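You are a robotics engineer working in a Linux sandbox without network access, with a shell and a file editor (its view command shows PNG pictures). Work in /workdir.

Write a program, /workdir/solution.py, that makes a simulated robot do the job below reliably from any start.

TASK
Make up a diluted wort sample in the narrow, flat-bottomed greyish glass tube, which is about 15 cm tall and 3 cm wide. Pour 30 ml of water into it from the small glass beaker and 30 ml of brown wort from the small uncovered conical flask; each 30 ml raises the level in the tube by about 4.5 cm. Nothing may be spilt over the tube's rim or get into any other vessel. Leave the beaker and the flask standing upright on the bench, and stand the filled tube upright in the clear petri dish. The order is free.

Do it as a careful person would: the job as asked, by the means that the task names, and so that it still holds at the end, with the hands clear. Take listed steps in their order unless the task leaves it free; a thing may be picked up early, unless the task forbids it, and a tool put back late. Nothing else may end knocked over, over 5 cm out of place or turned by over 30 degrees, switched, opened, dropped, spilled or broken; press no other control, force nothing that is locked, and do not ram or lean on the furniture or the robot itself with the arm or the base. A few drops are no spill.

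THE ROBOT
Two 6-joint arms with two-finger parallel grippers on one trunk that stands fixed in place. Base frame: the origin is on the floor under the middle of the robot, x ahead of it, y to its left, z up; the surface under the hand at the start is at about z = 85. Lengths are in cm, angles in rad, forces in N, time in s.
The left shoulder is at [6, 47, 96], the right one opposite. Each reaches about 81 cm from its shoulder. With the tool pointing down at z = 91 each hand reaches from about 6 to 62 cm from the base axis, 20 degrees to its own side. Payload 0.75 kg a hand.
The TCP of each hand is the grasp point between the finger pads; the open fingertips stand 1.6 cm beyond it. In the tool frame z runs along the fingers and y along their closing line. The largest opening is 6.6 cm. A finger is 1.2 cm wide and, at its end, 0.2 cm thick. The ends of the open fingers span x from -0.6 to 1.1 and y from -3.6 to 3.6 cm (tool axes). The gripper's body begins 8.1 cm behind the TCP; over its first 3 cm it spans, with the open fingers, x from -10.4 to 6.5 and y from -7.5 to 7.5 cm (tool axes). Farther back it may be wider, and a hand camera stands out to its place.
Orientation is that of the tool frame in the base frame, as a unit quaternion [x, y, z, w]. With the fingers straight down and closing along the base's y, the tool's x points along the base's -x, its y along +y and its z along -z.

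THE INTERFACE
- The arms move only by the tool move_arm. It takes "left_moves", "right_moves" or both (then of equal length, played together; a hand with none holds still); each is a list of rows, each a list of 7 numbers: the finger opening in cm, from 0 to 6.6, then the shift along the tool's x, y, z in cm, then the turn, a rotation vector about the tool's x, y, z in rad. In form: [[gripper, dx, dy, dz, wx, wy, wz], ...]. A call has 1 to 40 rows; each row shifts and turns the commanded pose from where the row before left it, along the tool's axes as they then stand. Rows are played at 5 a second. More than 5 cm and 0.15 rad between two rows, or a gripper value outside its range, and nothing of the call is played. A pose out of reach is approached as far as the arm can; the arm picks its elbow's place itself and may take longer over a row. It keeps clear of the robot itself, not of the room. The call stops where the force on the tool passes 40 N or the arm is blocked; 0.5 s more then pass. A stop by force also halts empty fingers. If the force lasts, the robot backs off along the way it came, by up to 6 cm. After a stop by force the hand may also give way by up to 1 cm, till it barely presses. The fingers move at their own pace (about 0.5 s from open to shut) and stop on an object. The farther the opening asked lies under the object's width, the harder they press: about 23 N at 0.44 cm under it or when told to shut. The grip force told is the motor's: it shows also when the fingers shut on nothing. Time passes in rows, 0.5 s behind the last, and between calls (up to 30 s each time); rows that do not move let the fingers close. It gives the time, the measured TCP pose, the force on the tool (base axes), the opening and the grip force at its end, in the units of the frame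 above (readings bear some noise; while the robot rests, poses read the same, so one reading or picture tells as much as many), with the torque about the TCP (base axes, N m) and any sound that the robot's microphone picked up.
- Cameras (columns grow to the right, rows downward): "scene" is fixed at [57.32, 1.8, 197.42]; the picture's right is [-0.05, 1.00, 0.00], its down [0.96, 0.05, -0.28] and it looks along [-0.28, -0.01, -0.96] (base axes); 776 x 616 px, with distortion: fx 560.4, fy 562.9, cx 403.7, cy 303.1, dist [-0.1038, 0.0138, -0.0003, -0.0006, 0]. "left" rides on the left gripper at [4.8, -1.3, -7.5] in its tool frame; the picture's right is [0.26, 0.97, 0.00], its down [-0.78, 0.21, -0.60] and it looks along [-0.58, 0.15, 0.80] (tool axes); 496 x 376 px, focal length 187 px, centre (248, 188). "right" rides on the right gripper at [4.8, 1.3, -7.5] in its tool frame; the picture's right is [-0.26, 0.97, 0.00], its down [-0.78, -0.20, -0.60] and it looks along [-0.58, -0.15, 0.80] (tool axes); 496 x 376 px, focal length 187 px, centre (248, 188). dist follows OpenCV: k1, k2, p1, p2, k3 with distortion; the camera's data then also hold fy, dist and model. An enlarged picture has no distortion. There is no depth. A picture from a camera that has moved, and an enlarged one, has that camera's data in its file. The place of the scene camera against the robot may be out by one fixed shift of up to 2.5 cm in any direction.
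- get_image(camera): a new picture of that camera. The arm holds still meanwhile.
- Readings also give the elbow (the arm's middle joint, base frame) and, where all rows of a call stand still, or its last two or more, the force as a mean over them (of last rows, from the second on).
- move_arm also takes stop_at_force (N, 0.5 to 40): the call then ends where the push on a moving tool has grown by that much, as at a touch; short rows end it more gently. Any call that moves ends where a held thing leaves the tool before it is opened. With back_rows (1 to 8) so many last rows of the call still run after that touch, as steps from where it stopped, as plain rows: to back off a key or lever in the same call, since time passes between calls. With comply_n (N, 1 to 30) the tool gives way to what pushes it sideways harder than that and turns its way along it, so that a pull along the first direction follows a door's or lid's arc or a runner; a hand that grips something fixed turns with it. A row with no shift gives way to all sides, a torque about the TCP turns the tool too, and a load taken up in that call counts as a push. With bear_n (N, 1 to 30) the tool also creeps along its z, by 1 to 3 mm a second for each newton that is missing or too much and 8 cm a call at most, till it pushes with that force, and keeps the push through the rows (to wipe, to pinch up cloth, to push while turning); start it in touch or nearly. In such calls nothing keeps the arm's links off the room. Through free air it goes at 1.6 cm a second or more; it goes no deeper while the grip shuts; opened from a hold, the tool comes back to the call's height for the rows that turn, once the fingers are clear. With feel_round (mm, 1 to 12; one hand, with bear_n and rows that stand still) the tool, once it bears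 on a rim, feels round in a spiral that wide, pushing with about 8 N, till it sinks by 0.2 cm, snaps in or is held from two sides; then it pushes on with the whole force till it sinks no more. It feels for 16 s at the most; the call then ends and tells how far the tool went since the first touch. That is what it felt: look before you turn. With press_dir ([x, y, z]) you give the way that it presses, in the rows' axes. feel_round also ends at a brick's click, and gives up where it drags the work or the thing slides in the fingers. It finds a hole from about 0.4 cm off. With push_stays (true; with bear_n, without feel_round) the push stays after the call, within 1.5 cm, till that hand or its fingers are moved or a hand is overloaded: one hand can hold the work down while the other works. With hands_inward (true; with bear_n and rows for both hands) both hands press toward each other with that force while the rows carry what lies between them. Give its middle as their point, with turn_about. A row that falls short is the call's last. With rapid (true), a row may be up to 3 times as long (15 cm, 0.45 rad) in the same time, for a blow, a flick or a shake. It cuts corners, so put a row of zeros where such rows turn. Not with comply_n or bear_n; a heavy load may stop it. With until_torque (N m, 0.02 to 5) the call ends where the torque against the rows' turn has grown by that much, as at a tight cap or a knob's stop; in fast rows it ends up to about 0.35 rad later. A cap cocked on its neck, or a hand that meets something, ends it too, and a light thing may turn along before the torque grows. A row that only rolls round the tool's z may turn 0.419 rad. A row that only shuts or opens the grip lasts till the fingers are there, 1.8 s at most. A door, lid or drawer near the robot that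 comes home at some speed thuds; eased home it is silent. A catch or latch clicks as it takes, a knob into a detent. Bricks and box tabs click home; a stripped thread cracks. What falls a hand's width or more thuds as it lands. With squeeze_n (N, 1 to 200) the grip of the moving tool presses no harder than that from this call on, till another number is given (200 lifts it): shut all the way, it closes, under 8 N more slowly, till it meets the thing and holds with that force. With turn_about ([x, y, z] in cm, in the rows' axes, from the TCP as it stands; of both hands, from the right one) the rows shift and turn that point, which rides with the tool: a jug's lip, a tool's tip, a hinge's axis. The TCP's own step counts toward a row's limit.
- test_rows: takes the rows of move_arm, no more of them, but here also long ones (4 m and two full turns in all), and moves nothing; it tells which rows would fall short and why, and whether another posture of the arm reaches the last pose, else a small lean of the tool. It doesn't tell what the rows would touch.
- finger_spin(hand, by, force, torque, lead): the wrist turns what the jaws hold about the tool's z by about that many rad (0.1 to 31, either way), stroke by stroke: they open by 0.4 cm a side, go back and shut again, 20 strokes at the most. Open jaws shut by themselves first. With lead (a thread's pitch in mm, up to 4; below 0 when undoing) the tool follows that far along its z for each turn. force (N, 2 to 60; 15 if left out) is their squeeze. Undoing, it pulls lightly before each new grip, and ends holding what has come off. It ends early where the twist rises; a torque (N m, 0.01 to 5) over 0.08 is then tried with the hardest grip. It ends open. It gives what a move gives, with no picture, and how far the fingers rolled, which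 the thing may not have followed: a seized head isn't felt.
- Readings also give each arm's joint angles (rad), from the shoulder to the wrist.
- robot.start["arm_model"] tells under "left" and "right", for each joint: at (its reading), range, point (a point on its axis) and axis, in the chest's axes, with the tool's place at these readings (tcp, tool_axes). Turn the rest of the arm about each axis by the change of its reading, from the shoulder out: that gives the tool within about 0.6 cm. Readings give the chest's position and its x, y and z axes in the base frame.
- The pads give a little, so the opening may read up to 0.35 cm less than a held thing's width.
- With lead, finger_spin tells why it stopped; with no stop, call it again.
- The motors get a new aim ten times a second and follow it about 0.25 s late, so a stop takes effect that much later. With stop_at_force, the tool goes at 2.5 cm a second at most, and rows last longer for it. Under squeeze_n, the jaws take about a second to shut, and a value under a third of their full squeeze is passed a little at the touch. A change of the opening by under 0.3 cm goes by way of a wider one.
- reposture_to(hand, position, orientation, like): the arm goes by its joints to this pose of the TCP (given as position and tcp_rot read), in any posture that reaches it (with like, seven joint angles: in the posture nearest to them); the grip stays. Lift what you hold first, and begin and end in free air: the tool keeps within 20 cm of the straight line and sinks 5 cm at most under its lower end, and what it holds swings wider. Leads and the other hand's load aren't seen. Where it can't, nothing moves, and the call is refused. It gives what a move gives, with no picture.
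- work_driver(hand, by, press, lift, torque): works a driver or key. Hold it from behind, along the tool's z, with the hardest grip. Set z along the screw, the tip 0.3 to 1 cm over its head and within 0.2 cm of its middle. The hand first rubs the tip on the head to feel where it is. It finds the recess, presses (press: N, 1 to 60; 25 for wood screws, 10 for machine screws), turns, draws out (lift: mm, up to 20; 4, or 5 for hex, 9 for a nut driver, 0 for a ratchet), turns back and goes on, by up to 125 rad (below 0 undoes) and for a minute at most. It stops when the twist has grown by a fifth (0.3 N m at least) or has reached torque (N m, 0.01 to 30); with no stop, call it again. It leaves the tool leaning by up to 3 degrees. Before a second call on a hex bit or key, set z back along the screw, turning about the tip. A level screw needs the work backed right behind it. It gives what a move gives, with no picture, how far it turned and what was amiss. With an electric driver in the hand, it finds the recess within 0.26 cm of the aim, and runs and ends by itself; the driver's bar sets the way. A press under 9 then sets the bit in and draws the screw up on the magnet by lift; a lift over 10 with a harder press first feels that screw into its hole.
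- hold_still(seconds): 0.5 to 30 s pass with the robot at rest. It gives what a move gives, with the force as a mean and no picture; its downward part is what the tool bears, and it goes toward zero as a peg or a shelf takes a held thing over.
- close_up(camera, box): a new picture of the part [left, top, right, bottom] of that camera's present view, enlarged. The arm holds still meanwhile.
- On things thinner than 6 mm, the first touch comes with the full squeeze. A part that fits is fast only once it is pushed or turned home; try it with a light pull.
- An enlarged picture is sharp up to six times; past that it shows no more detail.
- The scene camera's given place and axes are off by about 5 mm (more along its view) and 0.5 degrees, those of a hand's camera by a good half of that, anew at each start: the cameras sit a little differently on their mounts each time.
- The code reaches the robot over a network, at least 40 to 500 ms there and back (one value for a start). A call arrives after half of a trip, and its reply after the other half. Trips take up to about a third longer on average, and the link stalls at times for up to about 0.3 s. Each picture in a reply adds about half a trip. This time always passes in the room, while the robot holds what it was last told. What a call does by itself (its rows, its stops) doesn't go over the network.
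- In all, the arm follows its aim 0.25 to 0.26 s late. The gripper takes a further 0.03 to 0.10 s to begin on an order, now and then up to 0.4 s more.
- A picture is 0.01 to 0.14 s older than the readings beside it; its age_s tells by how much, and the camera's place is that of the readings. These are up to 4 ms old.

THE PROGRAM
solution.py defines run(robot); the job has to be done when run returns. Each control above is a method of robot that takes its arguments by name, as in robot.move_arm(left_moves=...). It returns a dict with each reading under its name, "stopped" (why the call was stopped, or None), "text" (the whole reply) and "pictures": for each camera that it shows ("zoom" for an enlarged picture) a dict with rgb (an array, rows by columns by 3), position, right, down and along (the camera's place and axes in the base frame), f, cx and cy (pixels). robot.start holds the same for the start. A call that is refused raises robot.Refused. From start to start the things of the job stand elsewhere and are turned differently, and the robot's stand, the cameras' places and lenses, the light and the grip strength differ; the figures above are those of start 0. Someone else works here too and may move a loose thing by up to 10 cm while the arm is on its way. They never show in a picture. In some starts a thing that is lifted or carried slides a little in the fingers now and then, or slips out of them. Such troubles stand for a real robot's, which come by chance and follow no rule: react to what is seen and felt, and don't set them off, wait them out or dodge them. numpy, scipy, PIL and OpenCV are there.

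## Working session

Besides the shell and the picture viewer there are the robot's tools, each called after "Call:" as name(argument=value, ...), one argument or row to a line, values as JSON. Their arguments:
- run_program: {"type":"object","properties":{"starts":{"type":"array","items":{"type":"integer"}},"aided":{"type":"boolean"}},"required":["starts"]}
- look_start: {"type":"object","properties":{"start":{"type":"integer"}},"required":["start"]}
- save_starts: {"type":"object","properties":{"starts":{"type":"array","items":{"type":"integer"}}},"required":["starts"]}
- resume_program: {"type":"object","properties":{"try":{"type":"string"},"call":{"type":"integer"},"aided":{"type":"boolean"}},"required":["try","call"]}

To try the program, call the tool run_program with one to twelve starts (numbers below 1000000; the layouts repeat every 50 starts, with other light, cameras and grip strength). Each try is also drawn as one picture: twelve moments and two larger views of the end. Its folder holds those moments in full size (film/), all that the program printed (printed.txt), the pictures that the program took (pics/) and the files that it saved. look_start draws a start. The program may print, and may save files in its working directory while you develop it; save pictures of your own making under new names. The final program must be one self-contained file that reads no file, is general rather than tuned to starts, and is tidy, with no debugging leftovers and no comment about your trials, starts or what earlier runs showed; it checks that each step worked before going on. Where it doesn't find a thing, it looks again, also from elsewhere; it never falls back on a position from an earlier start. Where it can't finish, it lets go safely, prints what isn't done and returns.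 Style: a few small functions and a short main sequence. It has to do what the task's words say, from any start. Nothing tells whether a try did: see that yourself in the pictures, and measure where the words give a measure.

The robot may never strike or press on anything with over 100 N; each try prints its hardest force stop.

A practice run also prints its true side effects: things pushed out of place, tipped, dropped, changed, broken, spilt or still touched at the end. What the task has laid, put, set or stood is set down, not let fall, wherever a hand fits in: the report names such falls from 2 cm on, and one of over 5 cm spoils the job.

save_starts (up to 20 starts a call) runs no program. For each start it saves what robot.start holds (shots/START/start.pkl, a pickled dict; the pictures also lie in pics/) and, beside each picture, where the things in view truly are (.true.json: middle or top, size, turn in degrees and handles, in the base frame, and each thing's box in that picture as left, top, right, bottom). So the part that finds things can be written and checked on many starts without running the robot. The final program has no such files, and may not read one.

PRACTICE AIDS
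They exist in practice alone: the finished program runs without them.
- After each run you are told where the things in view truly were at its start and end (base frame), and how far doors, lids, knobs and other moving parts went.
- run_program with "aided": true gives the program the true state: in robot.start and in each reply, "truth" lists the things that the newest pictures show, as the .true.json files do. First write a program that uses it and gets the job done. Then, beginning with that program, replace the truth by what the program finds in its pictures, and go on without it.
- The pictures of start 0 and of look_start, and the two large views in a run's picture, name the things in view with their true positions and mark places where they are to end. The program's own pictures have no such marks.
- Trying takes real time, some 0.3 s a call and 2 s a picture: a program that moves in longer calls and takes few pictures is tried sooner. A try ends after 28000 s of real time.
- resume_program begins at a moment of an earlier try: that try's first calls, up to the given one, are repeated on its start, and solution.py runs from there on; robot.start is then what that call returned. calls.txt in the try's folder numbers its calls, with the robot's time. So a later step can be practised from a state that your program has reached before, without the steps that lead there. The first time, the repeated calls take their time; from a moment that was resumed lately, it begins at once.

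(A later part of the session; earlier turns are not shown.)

```bash
cd /workdir; wc -l main.py; cat main.py | sed -n 1,520p
```

```text
1144 main.py
"""Make up a diluted wort sample in the glass tube and stand it in the petri dish.

The arms are first calibrated against the scene camera. The tube is then stood where
both arms reach it. One hand pours while the other hand's camera watches lip and level.
The wort goes in first, so that its colour shows the level of both pours.

Lengths are in cm and angles in rad; poses are 4 x 4 matrices and pixels complex numbers.
A *stance* is [x, y, z, heading, tilt] of a vessel's lip; a *route* is a list of stances.
"""
from dataclasses import dataclass
from functools import cached_property

import cv2
import numpy as np
from numpy import pi, radians
from numpy.linalg import inv, norm
from scipy.interpolate import interp1d
from scipy.optimize import least_squares
from scipy.spatial.transform import Rotation

BENCH = 85.0
BULK_TOP = BENCH + 21           # bulky unknown things on the bench are taken to reach this high,
CLUTTER_TOP = BENCH + 9         # and small ones this high
LIFT = 17.0                     # a carried vessel passes over the other glassware
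PORTION = 4.5                   # 30 ml raise the level in the tube by this much
SHORTFALL = 0.4                 # a pour that is short by more than this is topped up
TUBE_FLOOR = 0.3                # thickness of its glass bottom
FLOW_LAG = 3.0                  # seconds by which the level follows the tilt
AFTERFLOW = 0.65                # how far the level goes on rising once a trickle is ended
THROW = 0.5                     # how far a stream moves on between lip and mouth
SCALE = np.arange(-1, 14, 0.05)                             # heights at which the tube's wall is read

UPPER_ARM, FOREARM, WRIST = 30.59, 30.0, 19.97
STRETCHED = 0.9                 # with the elbow bent less, the joints' friction can read as a large force
JOINT_RANGE = np.array([[-2.0, -1.2, 0.25, -2.95, 0.15, -2.95], [2.0, 1.4, 2.8, 2.95, 2.2, 2.95]])
FRICTION = radians([0.12, 0.95, 0.42, 0.3, 0.22, 0.25])     # each joint trails its command by this much
SAG = radians([0, 0.9, 0, 0, 0, 0])
FINGER = np.array([[x, y, z] for xs, thick, z in (((-0.12, 0.82), 0.05, 1.6), ((-2.0, 1.8), 2.2, -3.4))
                   for x in xs for y in (3.25, 3.3 + thick)])
HAND = np.array([[x, s * y, z, r] for x, y, z, r in (                     # balls: x, y, z, radius
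    (0.3, 3.5, 1.0, 0.7), (0.2, 3.9, -2, 1.3), (0.4, 4.0, -5, 2.0), (0.4, 5.0, -9, 3.1))
    for s in (1, -1)] + [[0.4, 0, -9, 3.1], [4.3, 0, -9, 2.8], [-8, 0, -9, 3.6],
                         [0, 0, -14, 4], [0, 0, -20, 4]])
UP = np.array([0.0, 0.0, 1.0])
rng = np.random.default_rng(0)


class Mishap(Exception):
    """A step did not work; it is undone and tried again."""


@dataclass(eq=False)
class Glass:
    """A round glass thing: its shape, how it is held and poured, and where it was last seen."""
    name: str
    profile: tuple              # (radius, height) from foot to rim
    rings: tuple                # the circles that show from above
    grip_at: tuple = (0, 0)     # (radius, height) of the grasp point
    grip_width: tuple = (0, 0)  # range of the opening when it is held
    pitch: tuple = (0, 0)       # range of the fingers' slope
    reach: float = 0            # how far from its shoulder an arm handles it with ease
    lip: float = 0              # radius of the point that it pours over
    onset: float = 0            # tilt at which it is expected to begin to pour
    fall: float = 0             # height of its lip over the tube's mouth while it pours
    gain: float = 0             # rise of the level in the tube per rad of further tilt
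    foot: np.ndarray = None
    spout: float = None
    doubted: np.ndarray = None  # a place where it could not be seen with the hand over it

    @property
    def radius(self):
        return max(r for r, _ in self.profile)

    @property
    def height(self):
        return self.profile[-1][1]


# ---------------------------------------------------------------- geometry

def vec(*parts):
    return np.stack(np.broadcast_arrays(*parts), -1).astype(float)


def unit(v):
    return v / (norm(v, axis=-1, keepdims=True) + 1e-9)


def wrap(angle):
    return (angle + pi) % (2 * pi) - pi


def polar(radius, angle, height=0):
    return vec(radius * np.cos(angle), radius * np.sin(angle), height)


def circle(radius, height, n=16):
    return polar(radius, np.arange(n) * 2 * pi / n, height)


def pose(position=(0, 0, 0), a=0, b=0, c=0, axes="ZYZ"):
    """Pose from a position and three Euler angles; arrays give arrays of poses."""
    angles = vec(a, b, c)
    shape = angles.shape[:-1]
    T = np.tile(np.eye(4), np.broadcast_shapes(np.shape(position)[:-1], shape) + (1, 1))
    T[..., :3, :3] = Rotation.from_euler(axes, angles.reshape(-1, 3)).as_matrix().reshape(shape + (3, 3))
    T[..., :3, 3] = position
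    return T


def nudge(x, pivot):
    """A small shift x[:3] and turn x[3:] about a pivot."""
    return pose(x[..., :3] + pivot, x[..., 3], x[..., 4], x[..., 5], "XYZ") @ pose(-pivot)


def lip_pose(stance):
    return pose(stance[..., :3], stance[..., 3], stance[..., 4])


def placed(T, points):
    return points[..., :3] @ np.swapaxes(T[..., :3, :3], -1, -2) + T[..., None, :3, 3]


def blend(a, b, n):
    """n steps from a to b that start and end gently."""
    t = np.arange(1, n + 1)[:, None] / n
    return a + (b - a) * t * t * (3 - 2 * t)


def maximise(score, low, high, n=1500, rounds=7):
    """Random search that narrows in on its best samples. Gives the best one and its score."""
    low, high = np.asarray(low, float), np.asarray(high, float)
    x = rng.uniform(low, high, (n, len(low)))
    for i in range(rounds):
        scores = score(x)
        best = x[np.argsort(-scores)[:15]]
        spread = (high - low) * 0.1 * 0.65 ** i
        x = np.r_[best, np.clip(rng.normal(np.repeat(best, 15, 0), spread), low, high)]
    return best[0], scores.max()


def comfort(margins):
    """0 where all margins are 1 or more, and the lower the tighter they are."""
    return -(np.minimum(np.subtract(margins, 1), 0) ** 2).sum(0)


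def sight_gap(eye, targets, centres, radii):
    """By how much the lines of sight from eye to the targets miss a set of balls."""
    ray = (targets - eye)[..., :, None, :]
    to = (centres - eye)[..., None, :, :]
    t = np.clip((to * ray).sum(-1) / (ray * ray).sum(-1), 0, 1)
    return (norm(to - t[..., None] * ray, axis=-1) - radii).min((-1, -2))


# ---------------------------------------------------------------- pictures

def lookup(image, pixels):
    rows, columns = image.shape[:2]
    return image[np.clip(pixels.imag, 0, rows - 1).astype(int), np.clip(pixels.real, 0, columns - 1).astype(int)]


def framed(image):
    """The image with a border of zeros, which is what lookup then gives outside it."""
    return np.pad(image[1:-1, 1:-1], 1)


def blots(mask, size):
    """The parts of a mask that are at least so many pixels wide, with a margin round them."""
    return cv2.dilate(cv2.morphologyEx(mask.astype(np.uint8), cv2.MORPH_OPEN, np.ones((size, size))), np.ones((9, 9)))


def fill_hull(image, pixels):
    corners = (16 * vec(pixels.real, pixels.imag)).astype(np.int32)
    return cv2.fillConvexPoly(image, cv2.convexHull(corners), 1, shift=4)


class Picture:
    def __init__(self, data, correction):
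        self.rgb, self.data = data["rgb"], data
        camera = pose(data["position"])
        camera[:3, :3] = np.c_[data["right"], data["down"], data["along"]]
        camera = correction @ camera
        self.eye, self.axes = camera[:3, 3], camera[:3, :3]
        self._edges = {}

    def pixels(self, points):
        x, y, z = np.moveaxis((points - self.eye) @ self.axes, -1, 0)
        x, y, d = x / np.maximum(z, 0.1), y / np.maximum(z, 0.1), self.data
        k1, k2 = d.get("dist", (0, 0))[:2]
        r2 = x * x + y * y
        bend = 1 + r2 * (k1 + k2 * r2)
        return d["cx"] + d["f"] * x * bend + 1j * (d["cy"] + d.get("fy", d["f"]) * y * bend)

    def scale(self, point):
        """Pixels per cm at a point."""
        return self.data["f"] / ((point - self.eye) @ self.axes[:, 2])

    def read(self, image, points):
        return lookup(image, self.pixels(points))

    def gradient(self, blur):
        grey = cv2.GaussianBlur(np.log(self.rgb.mean(2, dtype=np.float32) + 30), (0, 0), blur)
        return (cv2.Scharr(grey, -1, 1, 0) + 1j * cv2.Scharr(grey, -1, 0, 1)) / 32

    def edges(self, blur):
        """Doubled edge directions, of length near 1 on any edge that stands out of the grain."""
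        if blur not in self._edges:
            g = self.gradient(0.8)
            e = -g * g / (abs(g) ** 2 + (3 * np.percentile(abs(g), 30) + 0.002) ** 2)
            e = cv2.GaussianBlur(e.real, (0, 0), blur) + 1j * cv2.GaussianBlur(e.imag, (0, 0), blur)
            self._edges[blur] = framed(e)
        return self._edges[blur]

    @cached_property
    def bench(self):
        """Mask of the bare bench: the largest bright region without edges."""
        grey = cv2.cvtColor(self.rgb, cv2.COLOR_RGB2GRAY)
        plain = (abs(self.gradient(1.2)) < 0.016) & (grey > 0.8 * cv2.threshold(grey, 0, 1, cv2.THRESH_OTSU)[0])
        plain = cv2.morphologyEx(plain.astype(np.uint8), cv2.MORPH_OPEN, np.ones((7, 7)))
        labels = cv2.connectedComponents(plain, connectivity=4)[1]
        return (labels == np.bincount(labels.ravel(), plain.ravel()).argmax()).astype(np.uint8)

    @cached_property
    def tint(self):
        """Log colour relative to the bench's."""
        colour = np.log(cv2.GaussianBlur(self.rgb.astype(np.float32), (0, 0), 1) + 10)
        return colour - np.median(colour[self.bench > 0], 0)

    @cached_property
    def black(self):
        """1 where the picture is as dark as the robot."""
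        value = self.rgb.max(2)
        return np.clip(2.5 - 4 * (value / max(np.percentile(value, 90), 1)), 0, 1).astype(np.float32)

    @cached_property
    def shown(self):
        """0 where the robot is in the way."""
        return framed(1 - blots(self.black > 0.5, 21))


def contours(rings, walls, foot, axis, eye, n):
    """Circles and side outlines of a round thing as seen from eye, for many feet and axes."""
    foot, axis = foot[..., None, :], axis[..., None, :]
    rise = ((eye - foot) * axis).sum(-1, keepdims=True)
    out = eye - foot - rise * axis
    u, v = unit(out), np.cross(axis, unit(out))
    t = np.linspace(0, 1, n + 1)[:, None]
    curves = [(r, h, 2 * pi * t) for r, h in rings]
    for (r0, h0), (r1, h1) in zip(walls, walls[1:]):
        if h1 - h0 > 2:
            r = r0 + (r1 - r0) * (rise - h0) / (h1 - h0)
            graze = np.arccos(np.clip(r / norm(out, axis=-1, keepdims=True), -1, 1))
            curves += [(r0 + (r1 - r0) * t[::3], h0 + (h1 - h0) * t[::3], a) for a in (graze, -graze)]
    return [foot + h * axis + r * (np.cos(a) * u + np.sin(a) * v) for r, h, a in curves]


def agreement(picture, curves, blur, masked=False):
    """How well curves in space follow the picture's edges: about 0 by chance, 1 at best."""
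    total = seen = whole = 0
    for curve in curves:
        pixels = picture.pixels(curve)
        along, pixels = pixels[..., 2:] - pixels[..., :-2], pixels[..., 1:-1]
        length = abs(along) + 1e-6
        shown = lookup(picture.shown, pixels) if masked else 1
        total += (shown * (lookup(picture.edges(blur), pixels) * np.conj(along ** 2)).real / length).sum(-1)
        seen += (shown * length).sum(-1)
        whole += length.sum(-1)
    return total / np.maximum(seen, 0.5 * whole)


def standing_match(picture, glass, feet, blur, n=60, masked=False):
    walls = glass.profile if glass.name == "tube" or picture.eye[2] < BENCH + 50 else ()
    return agreement(picture, contours(glass.rings, walls, feet, UP, picture.eye, n), blur, masked)


def likely_feet(picture, glass, others):
    """The three places on the bench where a wide picture looks most like the thing."""
    feet = vec(*np.mgrid[22:82:0.3, -60:80:0.3], BENCH).reshape(-1, 3)
    near_bench = cv2.dilate(picture.bench, np.ones((71, 71)))
    feet = feet[picture.read(framed(near_bench), feet) > 0]
    for other in others:
        feet = feet[norm(feet - other.foot, axis=1) > other.radius + glass.radius - 1]

    def share(mask, radius, height):
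        return picture.read(mask, feet[:, None] + circle(radius, height, 12)).mean(1)

    red, green, blue = np.moveaxis(picture.tint, -1, 0)
    warm = red - blue
    if glass.name == "flask":
        colour = share((warm > 0.3) & (green - blue > 0.12), 2.8, 3) - share(warm > 0.3, 5.2, 2)
    elif glass.name == "beaker":
        colour = share((warm < -0.04) & (warm > -0.3) & (green > -0.7), 1.8, 2.5)
    elif glass.name == "tube":
        colour = share((warm > -0.1) & (green < -0.1) & (green > -0.9), 1.0, 7)
    else:
        colour = share((abs(warm) < 0.1) & (green > -0.35), 3.2, 0)
    free = np.minimum(share(picture.bench, glass.radius + 2.5, glass.height / 2), 0.6)
    scores = standing_match(picture, glass, feet, 1.0, 24) + 0.5 * (colour + free)
    for _ in range(3):
        if scores.max(initial=0) > 0.7:
            foot = feet[scores.argmax()]
            scores[norm(feet - foot, axis=1) < 3] = 0
            yield foot


def fit_standing(picture, glass, near, width, depth=0.0):
    """The foot and the score of the best match for the thing standing upright near that place."""
    reach = (width, width, depth)
    foot, score = maximise(lambda feet: standing_match(picture, glass, feet, 2.0, masked=True),
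                           near - reach, near + reach, int(2000 * width))
    log("fit", glass.name, foot, round(score, 2))
    return foot, score


def fit_held(pictures, glass, body):
    """The true pose of a vessel that is held at about the pose body."""
    pivot = vec(-glass.grip_at[0], 0, glass.grip_at[1])
    reach = np.array([0.8, 1.5, 1.5, 0.3, 0.1, 0])

    def match(x, blur):
        T = body @ nudge(x, pivot)
        views = [agreement(picture, contours((glass.profile[0], glass.rings[-1]), glass.profile, T[:, :3, 3],
                                             T[:, :3, 2], picture.eye, 48), blur) for picture in pictures]
        return np.mean(views, 0) * (1 - 0.1 * ((x[:, :5] / reach[:5]) ** 2).sum(1))

    rough, _ = maximise(lambda x: match(x, 5.0), -reach, reach, 4000)
    near, far = (maximise(lambda x: match(x, 2.0), x0 - reach / 3, x0 + reach / 3) for x0 in (0 * rough, rough))
    x, score = far if far[1] > 1.25 * near[1] else near
    log("heldfit", x[:3], np.degrees(x[3:5]), round(float(near[1]), 2), round(float(far[1]), 2))
    return body @ nudge(x, pivot) if score > 0.22 else body


def beaker_rim(spout, angles):
    """Points of the beaker's rim, at angles from its spout."""
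    return polar(3.8 + 0.48 * np.exp(-(angles / 0.21) ** 2), spout + angles, 9.5)


def find_spout(picture, foot):
    headings = radians(np.arange(360.0))[:, None]
    rims = foot + beaker_rim(headings, np.linspace(-0.25, 0.25, 21))
    return headings[agreement(picture, [rims], 2.0).argmax(), 0]


def find_fingertips(picture, tool, tips):
    """Pixels of two points inside the open fingers, by matching their outlines; None if unclear."""
    scale, pixels, costs = picture.scale(tool[:3, 3]), picture.pixels(placed(tool, tips)), []
    half, reach = int(1.4 * scale), np.arange(-int(5.5 * scale), int(5.5 * scale))
    shifts = reach + 1j * reach[:, None]
    for side, pixel in zip((1, -1), pixels):
        corner = pixel - half * (1 + 1j)
        shape = fill_hull(np.zeros((2 * half, 2 * half), np.float32),
                          picture.pixels(placed(tool, FINGER * (1, side, 1))) - corner)
        cost = cv2.matchTemplate(picture.black, shape, cv2.TM_SQDIFF) / shape.sum()
        costs.append(lookup(np.pad(cost, 1, constant_values=9), corner + shifts))
    slack = np.ones((int(scale), int(scale)))
    best = [(cost + cv2.erode(other, slack)).argmin() for cost, other in zip(costs, costs[::-1])]
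    log("tips", [round(float(cost.flat[i]), 2) for cost, i in zip(costs, best)])
    if max(cost.flat[i] for cost, i in zip(costs, best)) < 0.2:
        return pixels + shifts.flat[best]


# ---------------------------------------------------------------- arms

class Arm:
    """One arm, moved by its true joint angles: the readings plus the calibrated offsets."""

    def __init__(self, lab, name, side):
        self.lab, self.name, self.side = lab, name, side
        self.shoulder = np.array([6.0, 47.0 * side, 96.0])
        self.offsets = np.zeros(6)
        self.lead = -SAG                # how far the command is set off to make up for load
        self.sense = np.zeros(6)        # which way each joint last moved
        self.opening = 6.6
        self.command = self.reading
        self.goal = self.aim = self.joints(self.reading)
        self.lens = (inv(self.reading) @ np.r_[lab.robot.start["pictures"][name]["position"], 1])[:3]

    def forward(self, q):
        q = np.moveaxis(q, -1, 0)
        return (pose(self.shoulder, q[0], q[1]) @ pose(UPPER_ARM * UP, 0, q[2])
                @ pose(FOREARM * UP, *q[3:]) @ pose(WRIST * UP))

    def joints(self, tool):
        wrist = tool[..., :3, 3] - WRIST * tool[..., :3, 2] - self.shoulder
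        span = norm(wrist, axis=-1)
        elbow = np.arccos(np.clip((span ** 2 - UPPER_ARM ** 2 - FOREARM ** 2) / (2 * UPPER_ARM * FOREARM), -1, 1))
        turn = np.arctan2(wrist[..., 1], wrist[..., 0])
        lean = np.arccos(wrist[..., 2] / span) - np.arcsin(FOREARM * np.sin(elbow) / span)
        rest = np.swapaxes(pose(a=turn, b=lean + elbow)[..., :3, :3], -1, -2) @ tool[..., :3, :3]
        return vec(turn, lean, elbow, np.arctan2(rest[..., 1, 2], rest[..., 0, 2]),
                   np.arccos(np.clip(rest[..., 2, 2], -1, 1)), np.arctan2(rest[..., 2, 1], -rest[..., 2, 0]))

    def ease(self, tool):
        """1 or more for a pose well within reach, below 0 for one out of reach."""
        q = self.joints(tool)
        span = norm(tool[..., :3, 3] - WRIST * tool[..., :3, 2] - self.shoulder, axis=-1)
        room = np.minimum(q - JOINT_RANGE[0], JOINT_RANGE[1] - q).min(-1)
        return np.min([room / 0.25, q[..., 2] / STRETCHED, UPPER_ARM + FOREARM - span], 0)

    def bearing(self, point):
        return np.arctan2(point[1] - self.shoulder[1], point[0] - self.shoulder[0])

    def distance(self, points):
        return norm((points - self.shoulder)[..., :2], axis=-1)

    @property
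    def reading(self):
        T = pose(self.lab.state[self.name + "_position"])
        T[:3, :3] = Rotation.from_quat(self.lab.state[self.name + "_tcp_rot"]).as_matrix()
        return T

    @property
    def tool(self):
        return self.forward(self.joints(self.reading) + self.offsets)

    @property
    def width(self):
        return self.lab.state[self.name + "_grip_width"]

    def motor_angles(self, q):
        """What to command for the joints to reach q."""
        self.sense = np.clip(self.sense + (q + self.lead - self.aim) / 0.004, -1, 1)
        self.aim = q + self.lead
        return self.aim - self.offsets + FRICTION * self.sense

    def send(self, path, **options):
        """One call that goes through a list of joint angles, one a row."""
        poses = self.forward(np.array([self.motor_angles(q) for q in path]))
        steps = inv(np.r_[[self.command], poses[:-1]]) @ poses
        rows = np.c_[np.full(len(path), self.opening), steps[:, :3, 3],
                     Rotation.from_matrix(steps[:, :3, :3]).as_rotvec()]
        reply = self.lab.state = self.lab.robot.move_arm(**{self.name + "_moves": rows.tolist()}, **options)
        self.command, self.goal = poses[-1], path[-1]
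        if reply["stopped"] or "out of reach" in reply["text"]:
            self.command, self.goal, self.lead = self.reading, self.joints(self.tool), -SAG
            raise Mishap(reply["stopped"] or f"the {self.name} hand fell short")

    def play(self, path):
        """Go to a list of joint angles and through it."""
        path = np.r_[np.linspace(self.goal, path[0], int(abs(path[0] - self.goal).max() / 0.03) + 2)[1:-1], path]
        try:
            for first in range(0, len(path), 40):
                self.send(path[first:first + 40])
        except Mishap as why:
            if self.goal[2] > STRETCHED or "force" not in str(why):
                raise
            self.inch(path[norm(path - self.goal, axis=1).argmin():])

    def inch(self, path):
        """While the arm is stretched, move shoulder and elbow in turn, so that their friction does not add up."""
        log("INCH", self.goal)
        for i, q in enumerate(path):
            if self.goal[2] > STRETCHED:
                return self.play(path[i:])
            for still in 2 - np.argsort((q - self.goal)[1:3]):
                self.sense[still], self.aim = 0, self.goal + self.lead
                self.send([self.goal, *blend(self.goal, np.where(np.arange(6) == still, self.goal, q), 3)])

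    def safest_way(self, end):
        """Joint angles from here to the end, arched as much as it takes to pass over the bench."""
        t = np.linspace(0, 1, 21)[:, None]
        arches = np.arange(0, 1, 0.1)[:, None, None]
        ways = self.goal + t * (end - self.goal) - arches * np.sin(pi * t) * (0, 1, 0, 0, 0, 0)
        ahead = UPPER_ARM * np.sin(ways[..., 1]) + FOREARM * np.sin(ways[..., 1] + ways[..., 2])
        usable = ahead.min(1) >= min(10, ahead[0].min())            # the wrist stays off the shoulder's axis
        hand, other = placed(self.forward(ways), HAND), placed(self.lab.other(self).tool, HAND)
        apart = (norm(hand[..., None, :] - other, axis=-1) - HAND[:, 3:] - HAND[:, 3]).min((-1, -2))
        margins = [((hand[..., 2] - HAND[:, 3]).min(-1) - BULK_TOP) / 5, apart / 4,
                   (ways[..., 1] - JOINT_RANGE[0, 1]) / 0.1]
        return ways[np.where(usable, comfort(margins).sum(1) - 0.1 * arches.ravel(), -np.inf).argmax()]

    def swing(self, tool):
        """Move the empty hand through free air."""
        self.goal, self.lead = self.goal + self.lead + SAG, -SAG
        way = self.safest_way(self.joints(tool))
        steps = inv(self.forward(way[:-1])) @ self.forward(way[1:])
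        rows = np.maximum(norm(steps[:, :3, 3], axis=1) / 3, Rotation.from_matrix(steps[:, :3, :3]).magnitude() / 0.11)
        rows = np.r_[0, np.cumsum(rows + 1e-3)]
        self.play(interp1d(rows / rows[-1], way, axis=0)(blend(0, 1, int(1.5 * rows[-1]) + 2).ravel()))

    def rest(self):
        """Before a pause, ask for no more than where the joints are, so that the hand does not creep up."""
        self.sense, self.aim = np.zeros(6), self.joints(self.tool) - SAG
        self.send([self.aim - self.lead])

    def settle(self):
        """Take the present error into the lead, till the hand is at its goal."""
        for _ in range(5):
            self.lead = np.clip(self.lead + 0.6 * (self.goal - self.joints(self.tool)), -0.04, 0.04)
            if norm((self.forward(self.goal) - self.tool)[:3, 3]) < 0.2:
                break
            self.play([self.goal])

    def set_jaws(self, *openings, **options):
        for self.opening in openings:
            self.send([self.goal] * 3, **options)

    def park(self):
        home = pose((14, 25 * self.side, 118), -1.2 * self.side, pi)
        if not np.allclose(self.goal, self.joints(home)):
            self.swing(home)


# ---------------------------------------------------------------- the bench

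class Lab:
    """The robot and what it knows of the bench."""

    def __init__(self, robot):
        self.robot, self.state = robot, robot.start
        self.arms = [Arm(self, "left", 1), Arm(self, "right", -1)]
        self.scene_correction = np.eye(4)
        self.wide = {}                  # each camera's last whole picture
        self.clutter = self.room = None
        self.carrier = None             # the hand that is at work on a vessel
        self.level = TUBE_FLOOR         # of the liquid in the tube
        self.targets = {}               # the level that each vessel is to fill it to
        self.flask = Glass("flask", ((4.2, 0), (4.2, 1.8), (1.7, 11.0), (1.7, 13.9), (1.9, 14.2)),
                           ((4.1, 1.2), (1.82, 14.1)), grip_at=(0, 12.1), grip_width=(2.9, 3.9), pitch=(0.17, 0.33),
                           reach=68, lip=1.85, onset=radians(84.5), fall=1.6, gain=86)
```

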